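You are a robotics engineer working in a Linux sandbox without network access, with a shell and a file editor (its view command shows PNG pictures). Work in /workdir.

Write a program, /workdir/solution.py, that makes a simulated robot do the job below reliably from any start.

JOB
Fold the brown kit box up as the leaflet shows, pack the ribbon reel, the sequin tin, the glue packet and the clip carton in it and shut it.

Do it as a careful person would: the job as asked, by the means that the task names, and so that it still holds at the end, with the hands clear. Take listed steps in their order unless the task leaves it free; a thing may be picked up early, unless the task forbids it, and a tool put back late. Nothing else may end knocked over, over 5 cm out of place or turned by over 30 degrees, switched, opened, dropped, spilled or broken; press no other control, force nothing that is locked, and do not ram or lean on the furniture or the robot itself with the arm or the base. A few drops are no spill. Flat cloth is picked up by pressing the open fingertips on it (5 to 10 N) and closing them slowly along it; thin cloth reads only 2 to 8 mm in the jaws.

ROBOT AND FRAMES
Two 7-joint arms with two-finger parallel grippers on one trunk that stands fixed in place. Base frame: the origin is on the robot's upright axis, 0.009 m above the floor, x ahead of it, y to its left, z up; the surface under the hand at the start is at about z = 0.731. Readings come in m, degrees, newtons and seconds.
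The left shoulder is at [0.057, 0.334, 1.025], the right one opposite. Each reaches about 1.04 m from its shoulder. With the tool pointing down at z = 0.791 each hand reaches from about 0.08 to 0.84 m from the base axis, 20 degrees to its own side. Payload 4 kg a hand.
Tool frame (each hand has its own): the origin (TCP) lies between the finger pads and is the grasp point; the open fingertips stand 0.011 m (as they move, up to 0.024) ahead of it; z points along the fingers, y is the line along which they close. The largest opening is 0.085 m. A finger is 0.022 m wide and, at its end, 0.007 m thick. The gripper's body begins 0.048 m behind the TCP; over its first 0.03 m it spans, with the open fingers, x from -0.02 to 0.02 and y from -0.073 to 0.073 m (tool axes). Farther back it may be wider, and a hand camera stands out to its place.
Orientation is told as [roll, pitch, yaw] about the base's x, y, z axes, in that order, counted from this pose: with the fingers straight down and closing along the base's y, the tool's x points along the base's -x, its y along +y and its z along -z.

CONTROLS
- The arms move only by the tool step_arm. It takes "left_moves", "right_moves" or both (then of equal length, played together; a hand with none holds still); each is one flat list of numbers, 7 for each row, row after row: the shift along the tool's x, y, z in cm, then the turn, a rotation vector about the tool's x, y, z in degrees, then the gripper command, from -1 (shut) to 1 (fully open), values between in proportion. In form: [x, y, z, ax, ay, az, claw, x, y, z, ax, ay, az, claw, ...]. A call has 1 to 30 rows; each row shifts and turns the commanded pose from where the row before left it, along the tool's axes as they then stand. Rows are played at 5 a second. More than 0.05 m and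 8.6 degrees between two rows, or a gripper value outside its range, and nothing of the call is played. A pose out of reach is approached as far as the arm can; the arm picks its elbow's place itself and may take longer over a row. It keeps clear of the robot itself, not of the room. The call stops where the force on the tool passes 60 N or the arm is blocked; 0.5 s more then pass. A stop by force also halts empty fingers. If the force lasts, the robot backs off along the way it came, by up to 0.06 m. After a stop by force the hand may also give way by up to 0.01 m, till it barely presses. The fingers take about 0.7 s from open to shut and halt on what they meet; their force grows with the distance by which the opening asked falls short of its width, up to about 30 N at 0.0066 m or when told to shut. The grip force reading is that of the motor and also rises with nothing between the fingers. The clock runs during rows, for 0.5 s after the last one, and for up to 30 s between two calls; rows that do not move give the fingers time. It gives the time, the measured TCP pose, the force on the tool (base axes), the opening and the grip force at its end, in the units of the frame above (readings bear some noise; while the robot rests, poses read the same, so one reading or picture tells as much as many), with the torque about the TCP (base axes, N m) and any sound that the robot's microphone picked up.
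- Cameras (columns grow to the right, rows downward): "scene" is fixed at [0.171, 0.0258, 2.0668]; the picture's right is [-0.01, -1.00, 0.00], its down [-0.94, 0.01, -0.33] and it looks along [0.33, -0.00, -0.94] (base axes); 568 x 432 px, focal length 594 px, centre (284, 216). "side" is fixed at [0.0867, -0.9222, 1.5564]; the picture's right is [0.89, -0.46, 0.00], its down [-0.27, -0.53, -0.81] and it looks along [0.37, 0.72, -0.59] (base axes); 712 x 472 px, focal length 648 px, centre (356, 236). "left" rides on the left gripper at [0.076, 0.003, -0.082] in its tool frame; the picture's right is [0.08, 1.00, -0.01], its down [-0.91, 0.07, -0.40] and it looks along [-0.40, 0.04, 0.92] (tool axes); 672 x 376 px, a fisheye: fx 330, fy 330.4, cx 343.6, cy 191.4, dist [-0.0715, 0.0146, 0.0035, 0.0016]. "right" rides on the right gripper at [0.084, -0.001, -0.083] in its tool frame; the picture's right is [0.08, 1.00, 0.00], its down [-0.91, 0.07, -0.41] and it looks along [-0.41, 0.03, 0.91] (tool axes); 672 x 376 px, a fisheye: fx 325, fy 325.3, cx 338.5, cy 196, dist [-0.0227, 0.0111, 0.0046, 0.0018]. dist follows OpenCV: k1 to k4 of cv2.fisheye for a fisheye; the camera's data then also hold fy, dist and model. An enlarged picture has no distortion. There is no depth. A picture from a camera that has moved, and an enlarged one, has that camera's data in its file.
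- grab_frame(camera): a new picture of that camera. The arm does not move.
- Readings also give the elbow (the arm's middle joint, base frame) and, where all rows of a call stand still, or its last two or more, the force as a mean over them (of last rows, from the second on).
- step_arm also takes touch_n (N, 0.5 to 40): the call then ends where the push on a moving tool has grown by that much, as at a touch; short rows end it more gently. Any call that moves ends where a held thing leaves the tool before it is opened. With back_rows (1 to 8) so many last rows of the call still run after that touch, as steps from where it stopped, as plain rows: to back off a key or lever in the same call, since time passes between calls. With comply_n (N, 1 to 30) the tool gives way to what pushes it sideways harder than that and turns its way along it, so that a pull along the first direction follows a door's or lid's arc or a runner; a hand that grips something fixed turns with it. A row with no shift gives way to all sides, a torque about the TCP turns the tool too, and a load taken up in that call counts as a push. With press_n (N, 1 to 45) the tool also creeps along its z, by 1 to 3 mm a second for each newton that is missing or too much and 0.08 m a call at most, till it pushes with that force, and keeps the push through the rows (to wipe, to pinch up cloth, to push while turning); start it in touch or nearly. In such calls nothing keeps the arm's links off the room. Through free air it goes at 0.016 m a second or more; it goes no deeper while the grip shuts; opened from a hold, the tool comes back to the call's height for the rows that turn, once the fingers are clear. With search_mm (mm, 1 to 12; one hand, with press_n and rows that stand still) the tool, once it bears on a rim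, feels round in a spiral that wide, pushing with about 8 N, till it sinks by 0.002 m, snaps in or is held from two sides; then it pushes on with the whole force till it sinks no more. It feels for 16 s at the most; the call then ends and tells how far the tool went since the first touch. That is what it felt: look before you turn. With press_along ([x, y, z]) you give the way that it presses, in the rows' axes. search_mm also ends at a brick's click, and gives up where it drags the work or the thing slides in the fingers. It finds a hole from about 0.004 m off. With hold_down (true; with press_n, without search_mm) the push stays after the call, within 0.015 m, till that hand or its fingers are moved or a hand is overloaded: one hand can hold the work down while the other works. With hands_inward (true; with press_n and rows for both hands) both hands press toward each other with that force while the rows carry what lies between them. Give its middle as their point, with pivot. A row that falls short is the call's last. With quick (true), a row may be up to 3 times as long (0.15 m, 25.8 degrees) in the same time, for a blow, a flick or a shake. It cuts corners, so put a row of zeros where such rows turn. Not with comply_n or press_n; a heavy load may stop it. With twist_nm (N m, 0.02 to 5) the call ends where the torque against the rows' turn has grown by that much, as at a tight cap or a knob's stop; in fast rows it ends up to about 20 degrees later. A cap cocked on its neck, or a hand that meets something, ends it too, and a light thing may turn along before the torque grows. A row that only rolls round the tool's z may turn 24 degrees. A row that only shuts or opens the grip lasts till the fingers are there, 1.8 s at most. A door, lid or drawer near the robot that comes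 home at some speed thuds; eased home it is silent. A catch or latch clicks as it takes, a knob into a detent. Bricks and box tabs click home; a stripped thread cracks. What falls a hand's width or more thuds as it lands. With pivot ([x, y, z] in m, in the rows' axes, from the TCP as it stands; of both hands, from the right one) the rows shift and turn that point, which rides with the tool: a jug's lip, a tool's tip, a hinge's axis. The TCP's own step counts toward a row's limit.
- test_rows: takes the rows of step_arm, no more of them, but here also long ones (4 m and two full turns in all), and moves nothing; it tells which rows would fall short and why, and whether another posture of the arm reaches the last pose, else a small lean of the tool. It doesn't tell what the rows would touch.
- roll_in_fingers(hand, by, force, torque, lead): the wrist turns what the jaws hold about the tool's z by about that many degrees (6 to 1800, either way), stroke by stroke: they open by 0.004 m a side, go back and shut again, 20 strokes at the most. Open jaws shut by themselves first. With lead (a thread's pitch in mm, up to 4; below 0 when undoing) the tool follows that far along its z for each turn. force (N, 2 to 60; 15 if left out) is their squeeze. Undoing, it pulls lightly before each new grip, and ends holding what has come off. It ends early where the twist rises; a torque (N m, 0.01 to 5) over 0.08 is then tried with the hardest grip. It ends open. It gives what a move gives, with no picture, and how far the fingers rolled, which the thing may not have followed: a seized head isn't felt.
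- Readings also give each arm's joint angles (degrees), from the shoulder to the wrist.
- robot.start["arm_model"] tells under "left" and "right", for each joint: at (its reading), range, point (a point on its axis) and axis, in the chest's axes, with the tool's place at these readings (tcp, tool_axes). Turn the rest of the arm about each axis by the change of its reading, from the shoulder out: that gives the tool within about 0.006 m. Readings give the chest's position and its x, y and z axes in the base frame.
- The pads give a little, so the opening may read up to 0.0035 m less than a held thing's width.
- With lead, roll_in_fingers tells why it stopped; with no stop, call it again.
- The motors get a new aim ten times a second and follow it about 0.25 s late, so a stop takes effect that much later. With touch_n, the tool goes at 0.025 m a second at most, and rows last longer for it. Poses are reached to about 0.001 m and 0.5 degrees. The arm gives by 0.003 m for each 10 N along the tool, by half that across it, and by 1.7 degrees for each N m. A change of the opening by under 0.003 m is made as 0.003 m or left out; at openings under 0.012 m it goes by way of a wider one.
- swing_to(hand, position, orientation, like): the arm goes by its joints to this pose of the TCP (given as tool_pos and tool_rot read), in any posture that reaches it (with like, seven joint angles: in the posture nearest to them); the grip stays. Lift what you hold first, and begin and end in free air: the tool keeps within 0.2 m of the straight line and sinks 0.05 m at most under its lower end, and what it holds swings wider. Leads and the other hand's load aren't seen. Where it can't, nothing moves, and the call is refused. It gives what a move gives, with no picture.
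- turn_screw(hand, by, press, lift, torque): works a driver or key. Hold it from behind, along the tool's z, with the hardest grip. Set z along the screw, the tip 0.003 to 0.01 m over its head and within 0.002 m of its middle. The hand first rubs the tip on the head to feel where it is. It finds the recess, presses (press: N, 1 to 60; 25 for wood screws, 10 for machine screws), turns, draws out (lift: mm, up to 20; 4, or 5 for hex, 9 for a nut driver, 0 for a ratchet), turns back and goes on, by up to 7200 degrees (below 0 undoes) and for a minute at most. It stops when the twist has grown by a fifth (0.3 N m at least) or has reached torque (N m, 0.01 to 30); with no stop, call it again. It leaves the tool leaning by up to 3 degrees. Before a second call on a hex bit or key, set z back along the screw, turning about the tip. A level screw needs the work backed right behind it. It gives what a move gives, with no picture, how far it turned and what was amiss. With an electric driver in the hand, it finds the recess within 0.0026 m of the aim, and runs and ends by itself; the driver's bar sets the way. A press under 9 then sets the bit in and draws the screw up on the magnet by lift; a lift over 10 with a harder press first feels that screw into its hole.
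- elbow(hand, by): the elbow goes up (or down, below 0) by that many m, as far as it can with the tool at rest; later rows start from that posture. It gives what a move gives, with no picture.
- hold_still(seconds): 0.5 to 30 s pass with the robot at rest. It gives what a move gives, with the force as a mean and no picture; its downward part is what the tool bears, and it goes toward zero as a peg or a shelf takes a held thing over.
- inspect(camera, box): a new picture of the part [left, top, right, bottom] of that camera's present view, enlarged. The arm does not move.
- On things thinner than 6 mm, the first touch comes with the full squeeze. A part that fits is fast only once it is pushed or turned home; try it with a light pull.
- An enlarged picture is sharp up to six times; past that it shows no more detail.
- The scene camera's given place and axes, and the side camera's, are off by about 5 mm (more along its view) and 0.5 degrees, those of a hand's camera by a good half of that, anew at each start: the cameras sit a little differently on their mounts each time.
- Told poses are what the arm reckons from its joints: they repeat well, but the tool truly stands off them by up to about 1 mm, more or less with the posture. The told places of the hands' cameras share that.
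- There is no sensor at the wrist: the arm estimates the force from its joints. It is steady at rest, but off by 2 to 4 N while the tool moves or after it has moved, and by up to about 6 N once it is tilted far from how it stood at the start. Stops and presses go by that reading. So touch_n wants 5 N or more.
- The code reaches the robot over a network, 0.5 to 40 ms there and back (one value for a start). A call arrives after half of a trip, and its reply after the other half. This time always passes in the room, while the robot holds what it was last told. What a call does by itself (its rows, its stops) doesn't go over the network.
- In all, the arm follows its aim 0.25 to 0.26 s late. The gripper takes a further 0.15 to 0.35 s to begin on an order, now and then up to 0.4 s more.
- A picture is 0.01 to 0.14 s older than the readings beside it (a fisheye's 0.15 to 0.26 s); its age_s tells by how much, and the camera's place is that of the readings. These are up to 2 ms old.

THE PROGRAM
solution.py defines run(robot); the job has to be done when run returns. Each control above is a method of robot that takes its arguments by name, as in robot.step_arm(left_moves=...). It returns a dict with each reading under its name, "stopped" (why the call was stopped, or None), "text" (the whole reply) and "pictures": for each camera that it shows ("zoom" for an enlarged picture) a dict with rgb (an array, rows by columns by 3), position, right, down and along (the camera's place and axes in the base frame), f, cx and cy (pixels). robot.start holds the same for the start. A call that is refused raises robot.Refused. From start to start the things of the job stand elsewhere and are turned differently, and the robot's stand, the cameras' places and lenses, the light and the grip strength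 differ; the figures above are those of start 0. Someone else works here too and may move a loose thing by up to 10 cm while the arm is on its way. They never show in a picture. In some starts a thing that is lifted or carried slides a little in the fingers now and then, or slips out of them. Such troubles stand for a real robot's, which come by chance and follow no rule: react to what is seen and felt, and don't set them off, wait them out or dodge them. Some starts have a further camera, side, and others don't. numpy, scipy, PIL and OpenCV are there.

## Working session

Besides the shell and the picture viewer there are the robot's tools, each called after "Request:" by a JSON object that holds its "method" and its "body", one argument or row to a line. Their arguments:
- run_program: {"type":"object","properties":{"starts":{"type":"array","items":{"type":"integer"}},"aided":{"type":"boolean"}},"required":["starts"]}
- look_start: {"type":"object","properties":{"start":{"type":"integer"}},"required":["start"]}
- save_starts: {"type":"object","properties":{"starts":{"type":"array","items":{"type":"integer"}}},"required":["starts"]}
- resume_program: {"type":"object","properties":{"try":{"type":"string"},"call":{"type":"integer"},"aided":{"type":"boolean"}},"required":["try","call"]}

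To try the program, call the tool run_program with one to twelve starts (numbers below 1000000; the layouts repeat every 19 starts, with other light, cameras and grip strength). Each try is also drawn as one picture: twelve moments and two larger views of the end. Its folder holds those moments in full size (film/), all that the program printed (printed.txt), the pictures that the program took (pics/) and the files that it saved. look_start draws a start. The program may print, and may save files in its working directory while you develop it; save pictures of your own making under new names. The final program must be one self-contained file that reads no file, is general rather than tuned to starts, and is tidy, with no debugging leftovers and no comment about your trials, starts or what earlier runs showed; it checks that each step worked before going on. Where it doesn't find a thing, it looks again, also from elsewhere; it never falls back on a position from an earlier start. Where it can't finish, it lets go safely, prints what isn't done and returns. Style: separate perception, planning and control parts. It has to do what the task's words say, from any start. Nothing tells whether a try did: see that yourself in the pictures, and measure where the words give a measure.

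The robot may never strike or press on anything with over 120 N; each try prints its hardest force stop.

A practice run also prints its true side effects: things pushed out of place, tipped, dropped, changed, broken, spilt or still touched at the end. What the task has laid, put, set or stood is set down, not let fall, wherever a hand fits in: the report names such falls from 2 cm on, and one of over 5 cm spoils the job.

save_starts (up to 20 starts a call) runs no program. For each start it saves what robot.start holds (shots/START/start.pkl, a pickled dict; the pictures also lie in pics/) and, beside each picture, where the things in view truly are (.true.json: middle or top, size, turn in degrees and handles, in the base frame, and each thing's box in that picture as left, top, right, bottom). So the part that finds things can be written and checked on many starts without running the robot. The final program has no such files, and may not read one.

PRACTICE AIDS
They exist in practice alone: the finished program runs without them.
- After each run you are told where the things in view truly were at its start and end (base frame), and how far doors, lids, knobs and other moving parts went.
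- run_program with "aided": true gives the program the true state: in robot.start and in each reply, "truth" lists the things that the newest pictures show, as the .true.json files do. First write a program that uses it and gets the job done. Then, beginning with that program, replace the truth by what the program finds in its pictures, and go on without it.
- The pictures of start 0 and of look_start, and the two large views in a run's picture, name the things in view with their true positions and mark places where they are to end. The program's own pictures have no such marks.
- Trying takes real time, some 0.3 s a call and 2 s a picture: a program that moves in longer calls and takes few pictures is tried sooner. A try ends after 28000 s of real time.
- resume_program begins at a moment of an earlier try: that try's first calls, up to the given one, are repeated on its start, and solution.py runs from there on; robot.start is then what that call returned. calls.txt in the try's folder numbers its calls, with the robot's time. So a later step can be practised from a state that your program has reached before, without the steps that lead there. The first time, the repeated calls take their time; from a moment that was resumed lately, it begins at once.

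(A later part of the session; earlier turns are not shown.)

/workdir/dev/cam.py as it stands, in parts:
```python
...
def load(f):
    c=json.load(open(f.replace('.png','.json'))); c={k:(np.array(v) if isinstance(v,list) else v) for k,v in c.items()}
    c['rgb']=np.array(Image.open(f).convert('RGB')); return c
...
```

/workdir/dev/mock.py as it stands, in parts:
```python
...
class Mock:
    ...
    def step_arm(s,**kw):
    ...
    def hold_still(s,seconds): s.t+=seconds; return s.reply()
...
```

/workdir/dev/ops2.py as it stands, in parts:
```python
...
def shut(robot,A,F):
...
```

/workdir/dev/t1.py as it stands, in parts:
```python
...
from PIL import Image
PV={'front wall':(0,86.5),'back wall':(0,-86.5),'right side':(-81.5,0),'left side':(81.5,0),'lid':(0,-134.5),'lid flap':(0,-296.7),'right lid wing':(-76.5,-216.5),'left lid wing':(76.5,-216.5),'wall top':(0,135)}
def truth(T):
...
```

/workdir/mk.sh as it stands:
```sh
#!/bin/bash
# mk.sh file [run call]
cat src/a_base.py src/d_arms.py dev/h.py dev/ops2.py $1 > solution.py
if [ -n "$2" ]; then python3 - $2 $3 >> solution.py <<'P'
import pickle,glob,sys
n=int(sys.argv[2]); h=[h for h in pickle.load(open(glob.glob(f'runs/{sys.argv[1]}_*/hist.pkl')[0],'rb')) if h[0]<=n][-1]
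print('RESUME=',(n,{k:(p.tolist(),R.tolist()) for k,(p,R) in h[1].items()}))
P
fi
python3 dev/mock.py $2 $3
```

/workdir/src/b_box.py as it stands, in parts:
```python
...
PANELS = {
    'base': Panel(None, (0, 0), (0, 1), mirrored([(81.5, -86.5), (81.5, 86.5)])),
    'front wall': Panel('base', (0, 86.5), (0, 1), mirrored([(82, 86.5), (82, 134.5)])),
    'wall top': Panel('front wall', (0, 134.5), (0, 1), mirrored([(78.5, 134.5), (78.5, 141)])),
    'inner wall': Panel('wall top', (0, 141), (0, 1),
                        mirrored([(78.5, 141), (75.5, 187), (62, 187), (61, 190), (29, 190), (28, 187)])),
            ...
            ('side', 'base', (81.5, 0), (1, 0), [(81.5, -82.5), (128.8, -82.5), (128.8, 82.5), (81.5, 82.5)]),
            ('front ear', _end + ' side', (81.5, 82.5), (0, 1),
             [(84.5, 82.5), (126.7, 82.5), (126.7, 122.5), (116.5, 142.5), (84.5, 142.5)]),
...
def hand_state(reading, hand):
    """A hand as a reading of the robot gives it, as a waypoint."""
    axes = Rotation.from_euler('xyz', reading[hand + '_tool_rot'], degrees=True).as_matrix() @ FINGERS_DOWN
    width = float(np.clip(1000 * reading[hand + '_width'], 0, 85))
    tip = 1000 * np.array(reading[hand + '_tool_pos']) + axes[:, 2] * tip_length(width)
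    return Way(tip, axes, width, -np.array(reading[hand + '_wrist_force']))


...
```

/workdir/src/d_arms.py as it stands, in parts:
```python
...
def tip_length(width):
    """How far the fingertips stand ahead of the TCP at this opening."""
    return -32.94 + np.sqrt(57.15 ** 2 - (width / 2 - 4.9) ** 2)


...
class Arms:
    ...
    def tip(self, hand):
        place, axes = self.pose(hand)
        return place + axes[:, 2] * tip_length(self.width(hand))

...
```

View /workdir/pics/a.png

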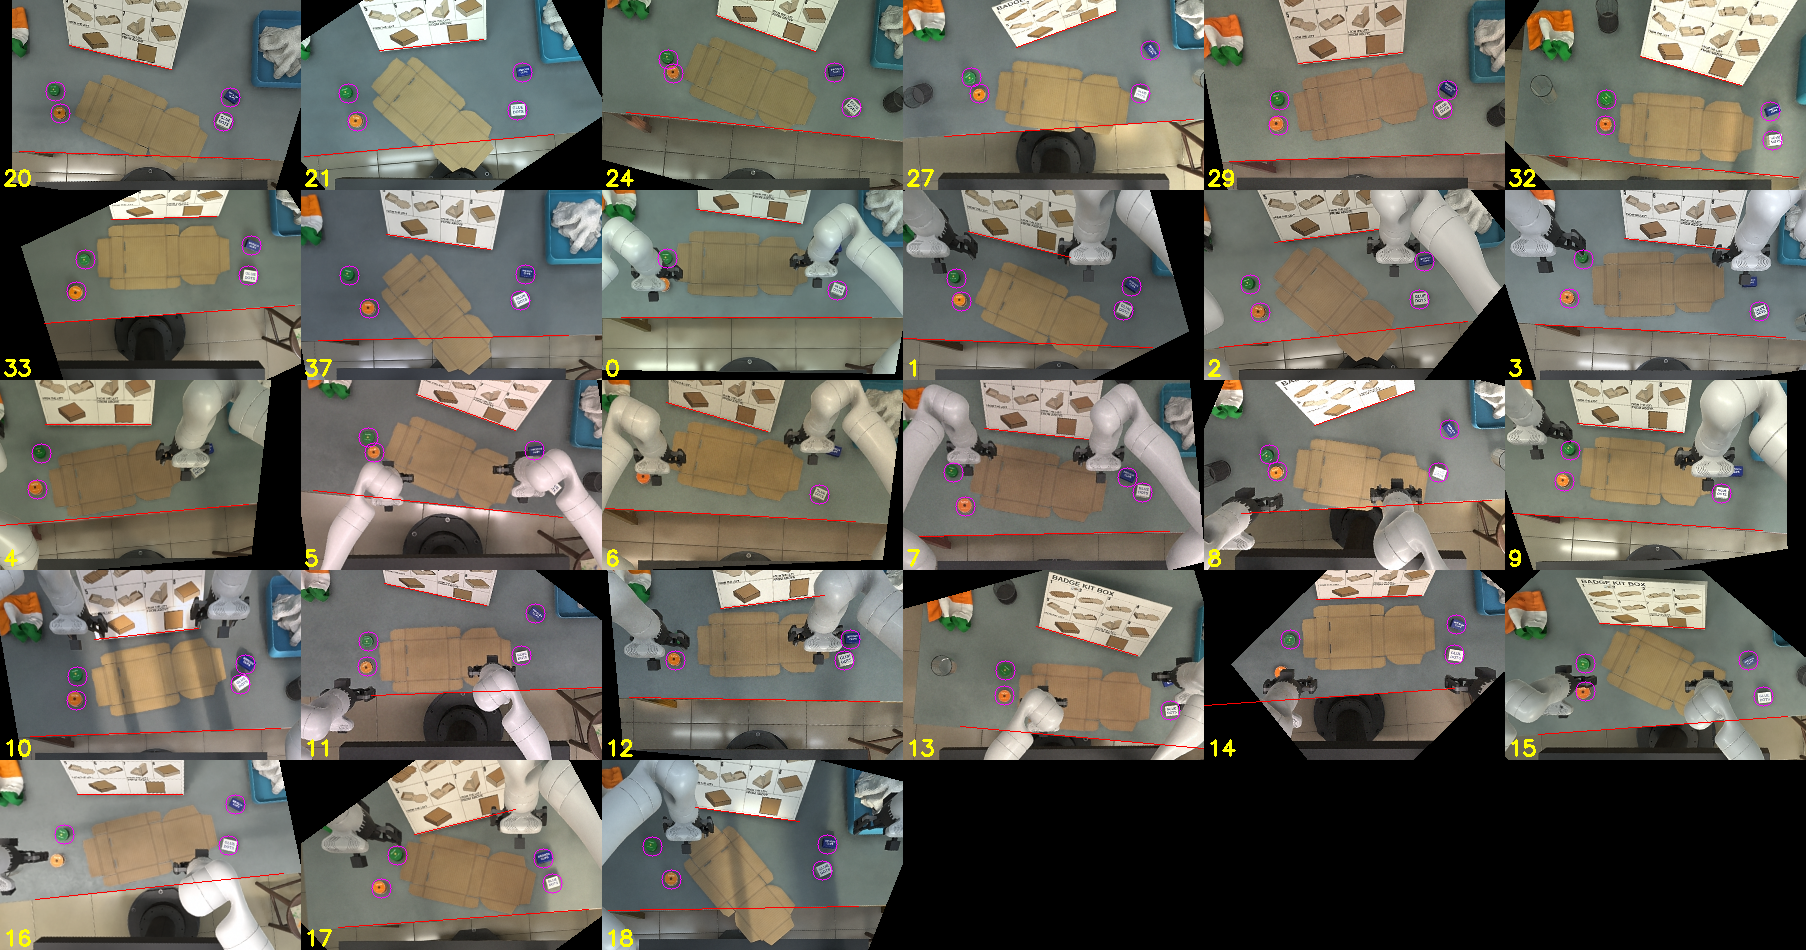

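```bash
cd /workdir
cat dev/e5.py; for r in 028 029 030; do echo == $r; sed -e 's/<lambda> grab_frame//; s/front wall/A/; s/inner wall/C/; s/wall top/B/; s/ front ear/fe/g; s/ side/s/g; s/left/l/g; s/right/r/g' runs/${r}_start0/log.txt | cut -c1-170 | head -48; done
```

```text
def run(robot):
    robot,A=dev_resume(robot,*RESUME); F=DEV.F=Frame(540.2,100.7,730.8,-0.7)
    hold=Holder(A,Frame(540.5,100.9,730.8,-1.0),'right',(0,-30),F.tool(-180,0,-30)); RL=F.tool(180)
    def look(z=0):
        robot.grab_frame(camera='left')
    raise_front(A,F,hold,look); tuck(A,F,hold,lambda: robot.grab_frame(camera='right'))
== 028
#76 run |r -45.9,84.2,24.6 w=9.4 
chest axes: [[1.0, 0.0, 0.0004], [0.0, 1.0, 0.0002], [-0.0004, -0.0002, 1.0]]
#77  r T: A=90.5, C=119.1, lfe=90.0, ls=87.9, rfe=90.0, rs=87.9, B=60.3
#78 run |r -46.6,84.1,24.7 e=-1.5,0.5,0.7 f=1.4,0.3,0.8 w=13.3 
chest axes: [[1.0, 0.0, 0.0005], [0.0, 1.0, 0.0002], [-0.0005, -0.0002, 1.0]]
#79  r T: A=89.2, C=99.6, lfe=89.7, ls=88.2, rfe=89.7, rs=88.2, B=72.5
#80 run |r -46.3,83.8,24.4 w=13.3 
chest axes: [[1.0, 0.0, 0.0004], [0.0, 1.0, 0.0002], [-0.0004, -0.0002, 1.0]]
#81  r T: A=89.2, C=99.8, lfe=89.7, ls=88.2, rfe=89.7, rs=88.2, B=72.4
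#82 run |l 44.7,80.4,51.5 e=8.5,-4.0,21.3 f=-3.9,4.1,-31.5 
#83  r T: A=89.2, C=99.6, lfe=89.7, ls=88.2, rfe=89.7, rs=88.2, B=72.6
#84 run |r -46.3,84.2,24.4 e=-1.3,0.7,0.5 f=1.0,-2.3,1.0 w=12.5 
#85  r T: A=89.4, C=103.0, lfe=89.8, ls=88.2, rfe=89.8, rs=88.2, B=70.9
#86 run |l 44.8,82.2,64.3 |r -44.2,82.8,24.4 w=9.4 
#87 run |r -45.8,83.6,24.8 w=41.0 
#88  r T: A=87.3, C=93.2, lfe=89.3, ls=87.0, rfe=89.3, rs=87.0, B=51.7
== 029
#76 run |l 44.8,80.6,51.8 e=5.0,-2.5,13.9 f=-1.6,2.7,-22.0 |r -46.2,83.7,18.8 e=-1.1,0.2,2.8 f=-0.0,2.2,-0.7 w=15.2 
#77  r T: A=89.1, C=98.8, lfe=89.7, ls=88.2, rfe=89.7, rs=88.2, B=73.0
#78 run |r -46.9,84.8,16.2 e=-1.8,1.2,0.7 f=1.6,-2.2,-0.5 w=9.7 
29.3 ["r joints allow a turn about the tool's z of: [330.0, -70.0]"] ['stopped', 'text', "r joints allow a turn about the tool's z of", 'truth', 'pictures']
#79  r T: A=90.0, C=107.4, lfe=89.6, ls=88.5, rfe=89.6, rs=88.5, B=72.9
#80 run |r -46.9,84.8,16.2 e=-1.8,1.2,0.7 f=3.9,-2.4,0.3 w=9.4 
29.9 ["r joints allow a turn about the tool's z of: [330.0, -70.0]"] ['stopped', 'text', "r joints allow a turn about the tool's z of", 'truth', 'pictures']
#81  r T: A=90.0, C=107.0, lfe=89.6, ls=88.5, rfe=89.6, rs=88.5, B=73.2
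#82 run |r -46.8,85.0,16.1 e=-1.8,1.4,0.6 f=2.0,-1.8,0.5 w=9.4 
30.5 ["r joints allow a turn about the tool's z of: [330.0, -70.0]"] ['stopped', 'text', "r joints allow a turn about the tool's z of", 'truth', 'pictures']
#83  r T: A=90.0, C=106.6, lfe=89.6, ls=88.5, rfe=89.6, rs=88.5, B=73.7
#84 run |l 44.9,79.6,51.1 e=9.6,-5.1,23.2 f=-4.8,4.8,-34.2 
#85  r T: A=90.0, C=106.1, lfe=89.6, ls=88.5, rfe=89.6, rs=88.5, B=74.2
#86 run |l 44.9,82.5,63.3 e=0.1,0.5,-1.7 f=-1.7,0.3,0.0 
#87 run |r -45.9,84.1,16.8 w=40.6 
#88  r T: A=89.8, C=108.1, lfe=89.6, ls=88.4, rfe=89.6, rs=88.4, B=70.6
== 030
#89 run |r -0.2,-129.9,109.7 
#90 run |r -0.5,-129.0,109.9 
#91 run |l 0.0,78.3,64.8 
#92  l T: A=89.8, C=108.1, lfe=89.6, ls=88.4, rfe=89.6, rs=88.4, B=70.6
#93 run |l -2.0,79.0,52.1 e=1.2,0.3,5.9 f=1.2,-0.3,-14.2 
[]
#94  l T: A=90.3, C=105.0, lfe=90.1, ls=88.5, rfe=90.1, rs=88.5, B=73.8
#95 run |l -1.9,78.5,51.5 e=4.4,-1.0,11.6 f=-0.9,0.3,-22.8  SOUND click, click
['heard: click, click']
#96  l T: A=90.5, C=98.6, lfe=90.1, ls=88.9, rfe=90.1, rs=88.9, B=80.4
#97 run |l -1.8,78.3,50.6 e=7.9,-2.4,18.1 f=-3.5,1.3,-31.7 
[]
#98  l T: A=90.5, C=93.5, lfe=89.9, ls=89.1, rfe=89.9, rs=89.1, B=87.1
#99 run 
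[]
#100  l T: A=90.4, C=88.3, lfe=89.9, ls=89.5, rfe=89.9, rs=89.5, B=92.3
#101 run |l 0.2,77.9,89.8 
#102  l T: A=89.4, C=88.3, ls=89.5, rfe=89.6, rs=89.5, B=90.8
   frame 542.2,101.7,-0.6 6
#103 run |l -0.0,10.7,4.2 e=4.5,-1.3,11.8 f=1.2,0.1,-22.4 
#104 ear |r 123.4,-116.9,9.7 e=-0.6,1.5,-0.3 f=-0.3,-0.6,0.6 
#105 ear |r 53.4,-54.9,8.5 
#106 ear grab_frame r T: A=89.4, C=88.3, l back ear=160.0, ls=90.1, rs=89.5, B=90.8
#107 ear |r 57.7,-113.8,79.0 
#108 ear grab_frame r T: A=89.4, C=88.3, l back ear=81.9, ls=90.1, rs=89.5, B=90.8
#109 run |r 0.4,-140.1,80.1 
#110 ear |r -123.3,-119.0,10.8 
#111 ear |r -54.2,-54.2,8.3 
#112 ear grab_frame r T: A=89.4, C=88.4, l back ear=81.9, ls=90.1, r back ear=162.4, rs=90.7, B=90.8
#113 ear |r -57.5,-113.7,80.4 
#114 ear grab_frame r T: A=89.4, C=88.4, l back ear=81.9, ls=90.1, r back ear=86.6, rs=90.7, B=90.8
#115 run |l 0.7,9.9,79.3 |r -140.0,-260.4,79.0 
#116 run |l 1.0,-201.4,6.6 e=6.1,-5.6,25.5 f=3.4,-4.9,-35.2 
#117 run grab_frame r T: C=88.4, l back ear=81.9, ls=90.1, r back ear=86.6, rs=90.7
   frame 543.4,100.7,-0.4 8
```

```bash
cd /workdir && for r in 023 027; do echo == $r; sed -e 's/<lambda> grab_frame//; s/look grab_frame//; s/front wall/A/; s/inner wall/C/; s/wall top/B/; s/ front ear/fe/g; s/ side/s/g; s/left/l/g; s/right/r/g' runs/${r}_start0/log.txt | cut -c1-150 | head -$([ $r = 023 ] && echo 6 || echo 36); done; head -3 runs/028_start0/calls.txt | cut -c1-100
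```

```text
== 023
#42 lift |l -1.6,200.1,3.6 e=-1.4,0.9,-0.4 f=-1.5,0.8,-1.5 
#43 lift |l -0.6,193.0,0.0 e=0.3,11.6,3.6 f=-1.3,-15.1,-8.4 |r 0.8,-29.3,2.9 e=7.9,-4.7,18.8 f=2.5,13.1,-31.3 
#44 lift |l -0.7,166.5,41.8 e=1.2,7.0,5.4 f=-1.8,-9.3,-9.5 |r 0.8,-29.2,2.9 e=7.1,-1.5,19.4 f=1.7,8.6,-30.7 
#45 lift |l -0.8,207.7,1.8 e=-1.7,1.3,-0.5 f=-2.1,-0.2,-0.6 |r 0.7,-29.3,3.0 e=5.8,4.6,20.6 f=1.6,0.0,-30.4 
#46 run grab_frame l T: C=24.3, lfe=82.4, ls=76.1, rfe=84.7, rs=75.1
#47 roll |l 0.1,179.5,42.1 
== 027
#47 raise_front |l 44.0,206.8,4.6 
#48 raise_front |l 44.6,71.6,79.1 
#49 raise_front grab_frame l T: A=88.6, C=39.1, lfe=89.2, ls=75.2, rfe=89.7, rs=74.8, B=7.0
#50 raise_front |l 44.7,56.4,70.8 
#51 raise_front grab_frame l T: A=93.3, C=51.5, lfe=102.5, ls=75.3, rfe=102.0, rs=74.8, B=11.5
#52 raise_front |l 44.9,53.8,64.8 e=0.2,-0.5,8.4 f=3.4,-2.5,-15.2 
#53 raise_front grab_frame l T: A=93.5, C=60.6, lfe=103.2, ls=75.3, rfe=102.8, rs=75.3, B=13.0
#54 raise_front |l 44.9,53.2,62.4 e=0.3,-2.2,16.0 f=7.4,-1.9,-27.2 
#55 raise_front grab_frame l T: A=93.6, C=66.6, lfe=103.8, ls=76.1, rfe=103.6, rs=76.1, B=12.1
#56 raise_front |l 45.0,53.1,60.3 e=0.3,-4.1,18.4 f=8.6,-0.6,-30.9 
#57 raise_front grab_frame l T: A=93.4, C=70.8, lfe=104.1, ls=76.8, rfe=103.9, rs=76.8, B=11.6
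#58 raise_front |l 45.1,53.3,58.1 e=0.3,-7.9,22.3 f=9.4,3.4,-36.3 
#59 raise_front grab_frame l T: A=93.2, C=76.4, lfe=103.9, ls=77.7, rfe=103.8, rs=77.7, B=10.3
#60 tuck |l 45.4,55.4,51.5 e=0.7,-5.8,15.7 f=4.7,2.9,-25.3 |r -45.7,-99.6,110.0 w=49.9 
#61 tuck |l 45.1,59.5,38.1 e=0.6,-1.9,2.3 f=-2.3,0.7,-5.4 |r -45.3,69.6,84.9 w=49.9 
#62  r T: A=89.7, C=119.6, lfe=89.6, ls=84.6, rfe=89.6, rs=84.5, B=13.2
#63 tuck |r -46.1,68.3,26.0 w=49.9 
#64  r T: A=89.7, C=120.3, lfe=89.6, ls=84.6, rfe=89.6, rs=84.6, B=12.8
#65 tuck |l 44.7,60.2,36.2 |r -46.1,72.2,24.9 e=-1.2,0.8,0.9 f=0.0,-2.7,1.3 w=33.9 
#66  r T: A=89.9, C=123.0, lfe=89.6, ls=85.0, rfe=89.6, rs=85.0, B=14.4
#67 tuck |l 44.4,62.2,35.0 |r -46.2,80.6,24.8 e=-1.2,1.3,0.6 f=0.7,-0.5,-0.6 w=21.8 
#68  r T: A=90.4, C=125.9, lfe=89.9, ls=86.3, rfe=89.9, rs=86.3, B=26.1
#69 tuck |r -45.9,83.3,24.7 w=16.0 
#70  r T: A=90.5, C=125.6, lfe=89.9, ls=86.8, rfe=89.9, rs=86.8, B=37.7
#71 tuck |r -45.9,83.5,24.6 w=11.7 
#72  r T: A=90.5, C=123.5, lfe=89.9, ls=87.3, rfe=89.9, rs=87.3, B=49.5
#73 tuck |l 44.6,80.2,54.0 e=1.3,-1.8,7.4 f=-0.3,2.0,-13.8 
#74  r T: A=90.6, C=121.2, lfe=90.0, ls=87.7, rfe=90.0, rs=87.7, B=58.1
#75 tuck |l 44.8,79.7,53.2 e=5.0,-3.4,15.3 f=-0.5,3.0,-24.9 
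#76  r T: A=90.5, C=120.5, lfe=90.0, ls=87.8, rfe=90.0, rs=87.8, B=58.8
#77 tuck |l 45.3,82.5,64.3 
#78 tuck |r -45.5,83.5,25.4 e=-0.5,0.5,1.4 f=0.3,-1.6,-2.1 w=25.4 
#79  r T: A=88.3, C=106.2, lfe=89.4, ls=87.0, rfe=89.4, rs=87.0, B=43.6
1 0.1 s grab_frame
2 5.2 s step_arm
3 7.3 s step_arm
```

```bash
cd /workdir && mkdir -p old && cp src/a_base.py src/d_arms.py dev/h.py mk.sh old/ && cat > src/a_base.py <<'E'
"""Fold a roll-end kit box from its flat blank, pack four things in it and shut it.

The card springs back, so walls, ears and wings are folded past their angle until they rest upright. The lid's flap is
left springy: pressing on the front wall from inside, it keeps the lid shut.

Lengths are in mm, angles in degrees and forces in N, except at the robot's own interface.
"""
import re
from collections import namedtuple

import cv2
import numpy as np
from scipy import ndimage, optimize
from scipy.spatial.transform import Rotation

# ======================================================================== geometry

HANDS = ('left', 'right')
SIDE = {'left': 1, 'right': -1}
SHOULDER = {hand: np.array([57.0, 334.0 * SIDE[hand], 1025.0]) for hand in HANDS}
UP = np.array([0.0, 0.0, 1.0])
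FINGERS_DOWN = np.diag([-1.0, 1.0, -1.0])
OPEN = 85.0

# A waypoint: the point midway between the fingertips, the tool's axes, the opening and the force to exert there.
Way = namedtuple('Way', 'tip axes width push')


class Trouble(Exception):
    """A step that could not be done."""


def sin(deg):
    return np.sin(np.radians(deg))


def cos(deg):
    return np.cos(np.radians(deg))


def turn(axis, deg):
    return Rotation.from_rotvec(np.multiply(axis, np.radians(deg))).as_matrix()


def wrap(deg, period=360):
    return (deg + period / 2) % period - period / 2


def sweep(first, last, step):
    return np.linspace(first, last, int(np.ceil(abs(last - first) / step)) + 1)


def other(hand):
    return 'left' if hand == 'right' else 'right'


def tool(yaw, lean_u=0, lean_v=0):
    """Axes of a tool that points down, turned by yaw, with its wrist leaning toward +u and +v."""
    return turn([0, 1, 0], lean_u) @ turn([1, 0, 0], -lean_v) @ turn(UP, yaw) @ FINGERS_DOWN


def at(tip, axes, width=0, push=(0, 0, 0)):
    return Way(np.asarray(tip, float), axes, width, np.asarray(push, float))


def level(way, z):
    """The same waypoint at another height, touching nothing."""
    return at([*way.tip[:2], z], way.axes, way.width)


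class Frame:
    """A level frame (u, v, z) that lies on the table."""

    def __init__(self, x, y, z, yaw):
        self.origin = np.array([x, y, z], float)
        self.yaw = float(yaw)
        self.axes = turn(UP, yaw)

    def world(self, local):
        return self.origin + np.asarray(local, float) @ self.axes.T

    def local(self, world):
        return (np.asarray(world, float) - self.origin) @ self.axes

    def world_way(self, way):
        return Way(self.world(way.tip), self.axes @ way.axes, way.width, self.axes @ way.push)

    def local_way(self, way):
        return Way(self.local(way.tip), self.axes.T @ way.axes, way.width, way.push @ self.axes)


E
cat > src/e_arms.py <<'E'
# ======================================================================== control

def give(hand, tip):
    """The arm's compliance at this place, in mm/N."""
    out = (tip - SHOULDER[hand]) * [1, 1, 0]
    reach = np.linalg.norm(out)
    axes = np.column_stack([out / reach, np.cross(UP, out / reach), UP])
    scale = reach / 600
    return axes @ np.array([[0.64, 0, 0.26], [0, 0.95 * scale, 0], [0.26, 0, 0.68 * scale ** 2]]) @ axes.T


def encode(hand, way):
    """A waypoint as numbers that can be blended: TCP, lean, turn within the wrist's range, and opening."""
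    lean = Rotation.align_vectors([way.axes[:, 2]], [-UP])[0]
    x, y, _ = lean.inv().apply(-way.axes[:, 0])
    middle = 155 * SIDE[hand]
    yaw = middle + wrap(np.degrees(np.arctan2(y, x)) - middle)
    return np.array([*(way.tip - way.axes[:, 2] * tip_length(way.width)), *lean.as_rotvec(degrees=True)[:2], yaw, way.width])


def attitude(pose):
    return Rotation.from_rotvec([*pose[3:5], 0], degrees=True) * Rotation.from_matrix(tool(pose[5]))


class Arms:
    """Moves both hands through absolute waypoints."""

    def __init__(self, robot):
        self.robot = robot
        self.reading = robot.start
        self.aim = {hand: encode(hand, self.now(hand)) for hand in HANDS}
        self.sag = {hand: np.zeros(3) for hand in HANDS}
        self.heard = ''

    def now(self, hand):
        return hand_state(self.reading, hand)

    def grip_force(self, hand):
        return self.reading[hand + '_grip_force']

    def wait(self, seconds):
        self.reading = self.robot.hold_still(seconds=seconds)
        self.heard += str(self.reading.get('heard', ''))

    def trim(self, hand):
        """Make up for how far a hand that hangs free stands off its aim."""
        self.sag[hand] = np.clip(0.75 * (encode(hand, self.now(hand)) - self.aim[hand])[:3], -3, 3)

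    def unwind(self):
        """Roll both hands by half a turn toward the middle of their last joint's range."""
        self.reading = self.robot.step_arm(**{
            hand + '_moves': [0, 0, 0, 0, 0, -12.0 * SIDE[hand] * float(np.sign(self.reading[hand + '_joint angles'][6])), 1] * 15
            for hand in HANDS})
        self.aim = {hand: encode(hand, self.now(hand)) for hand in HANDS}

    def move(self, paths, step=45, **options):
        """Play a path for one hand or both; tell whether a touch that was asked for ended it."""
        poses = {hand: [encode(hand, way._replace(tip=way.tip + give(hand, way.tip) @ way.push - self.sag[hand]))
                        for way in ways] for hand, ways in paths.items()}
        while any(poses.values()):
            poses = {hand: self._in_rows(hand, goals, step) for hand, goals in poses.items() if goals}
            count = min(30, max(map(len, poses.values())))
            played = self._play({hand: (rows + rows[-1:] * count)[:count] for hand, rows in poses.items()}, options)
            if self.reading['stopped']:
                if 'touch_n' in options:
                    return True
                raise Trouble(self.reading['stopped'])
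            poses = {hand: rows[played:] for hand, rows in poses.items()}
        return False

    def _in_rows(self, hand, goals, step):
        poses = [self.aim[hand]]
        for goal in goals:
            change = goal - poses[-1]
            count = int(max(np.linalg.norm(change[:3]) / step, (np.hypot(*change[3:5]) + abs(change[5])) / 8.5)) + 1
            poses += [np.append(pose[:6], goal[6]) for pose in np.linspace(poses[-1], goal, count + 1)[1:]]
        return poses[1:]

    def _play(self, poses, options):
        """One call of the robot; keeps the aims in step with its commanded poses and gives the count of rows played."""
        moves = {}
        for hand, rows in poses.items():
            moves[hand + '_moves'] = np.concatenate([
                [*attitude(last).inv().apply(pose[:3] - last[:3]) / 10,
                 *(attitude(last).inv() * attitude(pose)).as_rotvec(degrees=True), 2 * pose[6] / OPEN - 1]
                for last, pose in zip([self.aim[hand]] + rows, rows)]).tolist()
        self.reading = self.robot.step_arm(**moves, **options)
        self.heard += str(self.reading.get('heard', ''))
        short = dict(re.findall(r'(left|right) hand out of reach[^\n]*?row (\d+)', self.reading['text']))
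        played = min([*map(int, short.values()), *map(len, poses.values())])
        self.aim.update({hand: rows[played - 1].copy() for hand, rows in poses.items()})
        shortfall = 0
        for hand in HANDS if self.reading['stopped'] else short:
            reached = encode(hand, self.now(hand))
            shortfall = max(shortfall, np.linalg.norm((reached - self.aim[hand])[:6]))
            self.aim[hand][:6] = reached[:6]
        if short and shortfall > 25:
            raise Trouble('a pose was out of reach')
        return played


E
python3 - <<'E'
import pickle,numpy as np,scipy
print(scipy.__version__)
# compliance vs reach from holder data, and the behaviour after a short row
import glob
for f in sorted(glob.glob('runs/0[34]*/hist.pkl')):
    H=pickle.load(open(f,'rb'))
    for i,(n,aim,r) in enumerate(H):
        if 'out of reach' in r['text'] and '045' not in f: print(f,n,[l[:330] for l in r['text'].split('\n') if not l.startswith(('left_','right_','chest','time'))])
E
cat dev/fitk2.py | head -40
```

```text
1.16.1
runs/040_start0/hist.pkl 158 ['right hand out of reach, approached as far as the arm can: row 3 (row 3: joint 4, 7 at its end (1 is at the shoulder); short by 0.01 m and 0.0 degrees)', "left joints allow a turn about the tool's z of: [330.0, -120.0]", "right joints allow a turn about the tool's z of: [360.0, -100.0]"]
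import pickle,sys,numpy as np
sys.path.insert(0,'dev')
from fitk import *
SH={'left':np.array([.057,.334,1.025]),'right':np.array([.057,-.334,1.025])}
np.set_printoptions(precision=2,suppress=True,linewidth=200)
for f in sys.argv[1:]:
  for h in SH:
    E=[];Fs=[];rs=[]
    for tag,cmd,r in pickle.load(open(f,'rb')):
        p=np.array(r[h+'_tool_pos']); o=(p-SH[h])*[1,1,0]; rs.append(np.linalg.norm(o)); o/=rs[-1]; A=np.c_[o,np.cross([0,0,1],o),[0,0,1]]
        E.append((p-cmd[h][0])@A*1000); Fs.append(np.array(r[h+'_wrist_force'])@A); J=jac(h,r[h+'_joint angles'])
    E=np.array(E);Fs=np.array(Fs)
    K=np.linalg.lstsq(np.c_[E,np.ones(len(E))],Fs,rcond=None)[0]
    print(f,h,'reach',np.mean(rs).round(2),'bias',K[3]); print(np.c_[np.linalg.inv(K[:3].T),A.T@(J[:3]/[1000,1000,1000,1000,200,200,200])@J[:3].T@A*1000])
```

```bash
cd /workdir && ls -la . src dev old && cat src/a_base.py src/b_box.py
```

```text
.:
total 80
drwxr-xr-x 10 agent agent  4096 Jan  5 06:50 .
drwxr-xr-x 22 root  root   4096 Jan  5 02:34 ..
drwxr-xr-x  2 agent agent  4096 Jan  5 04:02 __pycache__
drwxr-xr-x  2 agent agent  4096 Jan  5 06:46 dev
-rwxr-xr-x  1 agent agent   416 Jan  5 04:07 mk.sh
-rw-r--r--  1 agent agent   552 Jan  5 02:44 mont.py
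drwxr-xr-x  2 agent agent  4096 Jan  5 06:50 old
drwxr-xr-x  2 agent agent  4096 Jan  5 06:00 pics
drwxr-xr-x 53 agent agent  4096 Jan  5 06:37 runs
drwxr-xr-x 21 agent agent  4096 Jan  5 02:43 shots
-rw-r--r--  1 agent agent 23251 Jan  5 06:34 solution.py
drwxr-xr-x  2 agent agent  4096 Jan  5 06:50 src
drwxr-xr-x  3 agent agent  4096 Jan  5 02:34 start0

dev:
total 180
drwxr-xr-x  2 agent agent  4096 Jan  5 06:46 .
drwxr-xr-x 10 agent agent  4096 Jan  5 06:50 ..
-rw-r--r--  1 agent agent   641 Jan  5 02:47 cam.py
-rw-r--r--  1 agent agent  1363 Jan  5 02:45 e1.py
-rw-r--r--  1 agent agent   812 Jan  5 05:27 e10.py
-rw-r--r--  1 agent agent  2653 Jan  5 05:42 e11.py
-rw-r--r--  1 agent agent  1545 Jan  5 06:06 e12.py
-rw-r--r--  1 agent agent  1644 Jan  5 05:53 e13.py
-rw-r--r--  1 agent agent   825 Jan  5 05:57 e14.py
-rw-r--r--  1 agent agent  1662 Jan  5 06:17 e15.py
-rw-r--r--  1 agent agent   640 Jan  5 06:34 e16.py
-rw-r--r--  1 agent agent   520 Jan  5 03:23 e2.py
-rw-r--r--  1 agent agent   580 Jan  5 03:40 e3.py
-rw-r--r--  1 agent agent  1000 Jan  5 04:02 e4.py
-rw-r--r--  1 agent agent   340 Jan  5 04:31 e5.py
-rw-r--r--  1 agent agent   718 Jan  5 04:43 e6.py
-rw-r--r--  1 agent agent  1153 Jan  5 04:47 e7.py
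-rw-r--r--  1 agent agent   990 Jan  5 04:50 e8.py
-rw-r--r--  1 agent agent  1172 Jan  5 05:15 e9.py
-rw-r--r--  1 agent agent  1407 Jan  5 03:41 fitk.py
-rw-r--r--  1 agent agent   826 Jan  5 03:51 fitk2.py
-rw-r--r--  1 agent agent  4309 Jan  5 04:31 h.py
-rwxr-xr-x  1 agent agent   117 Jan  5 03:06 last.sh
-rw-r--r--  1 agent agent 26039 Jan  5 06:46 lay.pkl
-rw-r--r--  1 agent agent  6711 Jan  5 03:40 lib0.py
-rwxr-xr-x  1 agent agent   401 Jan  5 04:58 ll.sh
-rw-r--r--  1 agent agent  4354 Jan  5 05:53 mock.py
-rw-r--r--  1 agent agent  2213 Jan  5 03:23 ops.py
-rw-r--r--  1 agent agent 12276 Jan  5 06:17 ops2.py
-rw-r--r--  1 agent agent  1120 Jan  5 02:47 rect.py
-rw-r--r--  1 agent agent  2156 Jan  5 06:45 t1.py
-rw-r--r--  1 agent agent  1852 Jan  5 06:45 t2.py
-rw-r--r--  1 agent agent  1087 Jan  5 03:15 top.py
-rw-r--r--  1 agent agent   903 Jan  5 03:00 zm.py

old:
total 28
drwxr-xr-x  2 agent agent 4096 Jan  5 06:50 .
drwxr-xr-x 10 agent agent 4096 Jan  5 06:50 ..
-rw-r--r--  1 agent agent 2062 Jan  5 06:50 a_base.py
-rw-r--r--  1 agent agent 3964 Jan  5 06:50 d_arms.py
-rw-r--r--  1 agent agent 4309 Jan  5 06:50 h.py
-rwxr-xr-x  1 agent agent  416 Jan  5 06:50 mk.sh

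src:
total 48
drwxr-xr-x  2 agent agent  4096 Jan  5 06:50 .
drwxr-xr-x 10 agent agent  4096 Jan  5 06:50 ..
-rw-r--r--  1 agent agent  2710 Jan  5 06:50 a_base.py
-rw-r--r--  1 agent agent  4311 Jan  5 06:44 b_box.py
-rw-r--r--  1 agent agent 13881 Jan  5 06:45 c_sight.py
-rw-r--r--  1 agent agent  3964 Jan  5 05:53 d_arms.py
-rw-r--r--  1 agent agent  4862 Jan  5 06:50 e_arms.py
"""Fold a roll-end kit box from its flat blank, pack four things in it and shut it.

The card springs back, so walls, ears and wings are folded past their angle until they rest upright. The lid's flap is
left springy: pressing on the front wall from inside, it keeps the lid shut.

Lengths are in mm, angles in degrees and forces in N, except at the robot's own interface.
"""
import re
from collections import namedtuple

import cv2
import numpy as np
from scipy import ndimage, optimize
from scipy.spatial.transform import Rotation

# ======================================================================== geometry

HANDS = ('left', 'right')
SIDE = {'left': 1, 'right': -1}
SHOULDER = {hand: np.array([57.0, 334.0 * SIDE[hand], 1025.0]) for hand in HANDS}
UP = np.array([0.0, 0.0, 1.0])
FINGERS_DOWN = np.diag([-1.0, 1.0, -1.0])
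OPEN = 85.0

# A waypoint: the point midway between the fingertips, the tool's axes, the opening and the force to exert there.
Way = namedtuple('Way', 'tip axes width push')


class Trouble(Exception):
    """A step that could not be done."""


def sin(deg):
    return np.sin(np.radians(deg))


def cos(deg):
    return np.cos(np.radians(deg))


def turn(axis, deg):
    return Rotation.from_rotvec(np.multiply(axis, np.radians(deg))).as_matrix()


def wrap(deg, period=360):
    return (deg + period / 2) % period - period / 2


def sweep(first, last, step):
    return np.linspace(first, last, int(np.ceil(abs(last - first) / step)) + 1)


def other(hand):
    return 'left' if hand == 'right' else 'right'


def tool(yaw, lean_u=0, lean_v=0):
    """Axes of a tool that points down, turned by yaw, with its wrist leaning toward +u and +v."""
    return turn([0, 1, 0], lean_u) @ turn([1, 0, 0], -lean_v) @ turn(UP, yaw) @ FINGERS_DOWN


def at(tip, axes, width=0, push=(0, 0, 0)):
    return Way(np.asarray(tip, float), axes, width, np.asarray(push, float))


def level(way, z):
    """The same waypoint at another height, touching nothing."""
    return at([*way.tip[:2], z], way.axes, way.width)


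class Frame:
    """A level frame (u, v, z) that lies on the table."""

    def __init__(self, x, y, z, yaw):
        self.origin = np.array([x, y, z], float)
        self.yaw = float(yaw)
        self.axes = turn(UP, yaw)

    def world(self, local):
        return self.origin + np.asarray(local, float) @ self.axes.T

    def local(self, world):
        return (np.asarray(world, float) - self.origin) @ self.axes

    def world_way(self, way):
        return Way(self.world(way.tip), self.axes @ way.axes, way.width, self.axes @ way.push)

    def local_way(self, way):
        return Way(self.local(way.tip), self.axes.T @ way.axes, way.width, way.push @ self.axes)


# ------------------------------------------------------------------------ the box and the hands
# The box's frame: origin under the middle of its base, u away from the robot, v toward the front wall.

CARD = 3.0
Panel = namedtuple('Panel', 'parent hinge outward outline')


def mirrored(half):
    return half + [(-u, v) for u, v in reversed(half)]


PANELS = {
    'base': Panel(None, (0, 0), (0, 1), mirrored([(81.5, -86.5), (81.5, 86.5)])),
    'front wall': Panel('base', (0, 86.5), (0, 1), mirrored([(82, 86.5), (82, 134.5)])),
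    'wall top': Panel('front wall', (0, 134.5), (0, 1), mirrored([(78.5, 134.5), (78.5, 141)])),
    'inner wall': Panel('wall top', (0, 141), (0, 1),
                        mirrored([(78.5, 141), (75.5, 187), (62, 187), (61, 190), (29, 190), (28, 187)])),
    'back wall': Panel('base', (0, -86.5), (0, -1), mirrored([(81.5, -86.5), (81.5, -134.5)])),
    'lid': Panel('back wall', (0, -134.5), (0, -1), mirrored([(77, -134.5), (77, -296.7)])),
    'flap': Panel('lid', (0, -296.7), (0, -1), mirrored([(71.5, -296.7), (59.5, -335)])),
}
for _end, _s in (('near', -1), ('far', 1)):
    for _name, _parent, _hinge, _outward, _outline in (
            ('side', 'base', (81.5, 0), (1, 0), [(81.5, -82.5), (128.8, -82.5), (128.8, 82.5), (81.5, 82.5)]),
            ('front ear', _end + ' side', (81.5, 82.5), (0, 1),
             [(84.5, 82.5), (126.7, 82.5), (126.7, 122.5), (116.5, 142.5), (84.5, 142.5)]),
            ('back ear', _end + ' side', (81.5, -82.5), (0, -1),
             [(84.5, -82.5), (126.7, -82.5), (126.7, -116.5), (116.5, -136.5), (84.5, -136.5)]),
            ('wing', 'lid', (76.5, 0), (1, 0),
             [(76.5, -138.5), (85, -141), (91, -145), (99, -153), (108.5, -166.5), (116.3, -182.5), (116.3, -272),
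              (76.5, -288.4)])):
        PANELS[f'{_end} {_name}'] = Panel(_parent, *(np.multiply(part, [_s, 1]) for part in (_hinge, _outward, _outline)))


def folded(name, points, angles):
    """Where points of a panel of the flat blank come to lie when the creases stand at these angles."""
    points = np.asarray(points, float)
    while name:
        panel = PANELS[name]
        if angles.get(name):
            hinge = np.array([*panel.hinge, CARD / 2])
            points = hinge + (points - hinge) @ turn(np.cross([*panel.outward, 0], UP), angles[name]).T
        name = panel.parent
    return points


def rim(outline, spacing=4):
    """Points along an outline, and the outward direction at each."""
    corners = np.array([(u, v, 0) for u, v in outline], float)
    following = np.roll(corners, -1, axis=0)
    sense = np.sign(np.cross(corners, following)[:, 2].sum())
    points, outward = [], []
    for start, end in zip(corners, following):
        length = np.linalg.norm(end - start)
        count = max(1, round(length / spacing))
        points += [start + (end - start) * (k + 0.5) / count for k in range(count)]
        outward += [sense * np.cross(end - start, UP) / length] * count
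    return np.array(points), np.array(outward)


RIMS = {name: rim(panel.outline) for name, panel in PANELS.items()}


def tip_length(width):
    """How far the fingertips stand ahead of the TCP at this opening."""
    return -32.94 + np.sqrt(57.15 ** 2 - (width / 2 - 4.9) ** 2)


def hand_state(reading, hand):
    """A hand as a reading of the robot gives it, as a waypoint."""
    axes = Rotation.from_euler('xyz', reading[hand + '_tool_rot'], degrees=True).as_matrix() @ FINGERS_DOWN
    width = float(np.clip(1000 * reading[hand + '_width'], 0, 85))
    tip = 1000 * np.array(reading[hand + '_tool_pos']) + axes[:, 2] * tip_length(width)
    return Way(tip, axes, width, -np.array(reading[hand + '_wrist_force']))


def clearance(way, points):
    """Roughly how far points are from a hand that stands at a waypoint; below 0 inside it."""
    x, y, z = np.moveaxis((points - way.tip) @ way.axes, -1, 0)
    half = way.width / 2
    across = np.interp(-z, [0, 6, 34, 75, 105, 110], [half + 7, half + 13, half + 16, 63 + half / 4, 63 + half / 4, 47])
    behind = np.interp(-z, [34, 40, 90, 95], [11, 20, 20, 47])
    ahead = np.interp(-z, [34, 40, 85, 90, 140, 145], [11, 20, 20, 104, 104, 47])
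    between = np.minimum(half - np.abs(y), z + 45)
    return np.max([z, np.abs(y) - across, x - ahead, -x - behind, between], axis=0)
```

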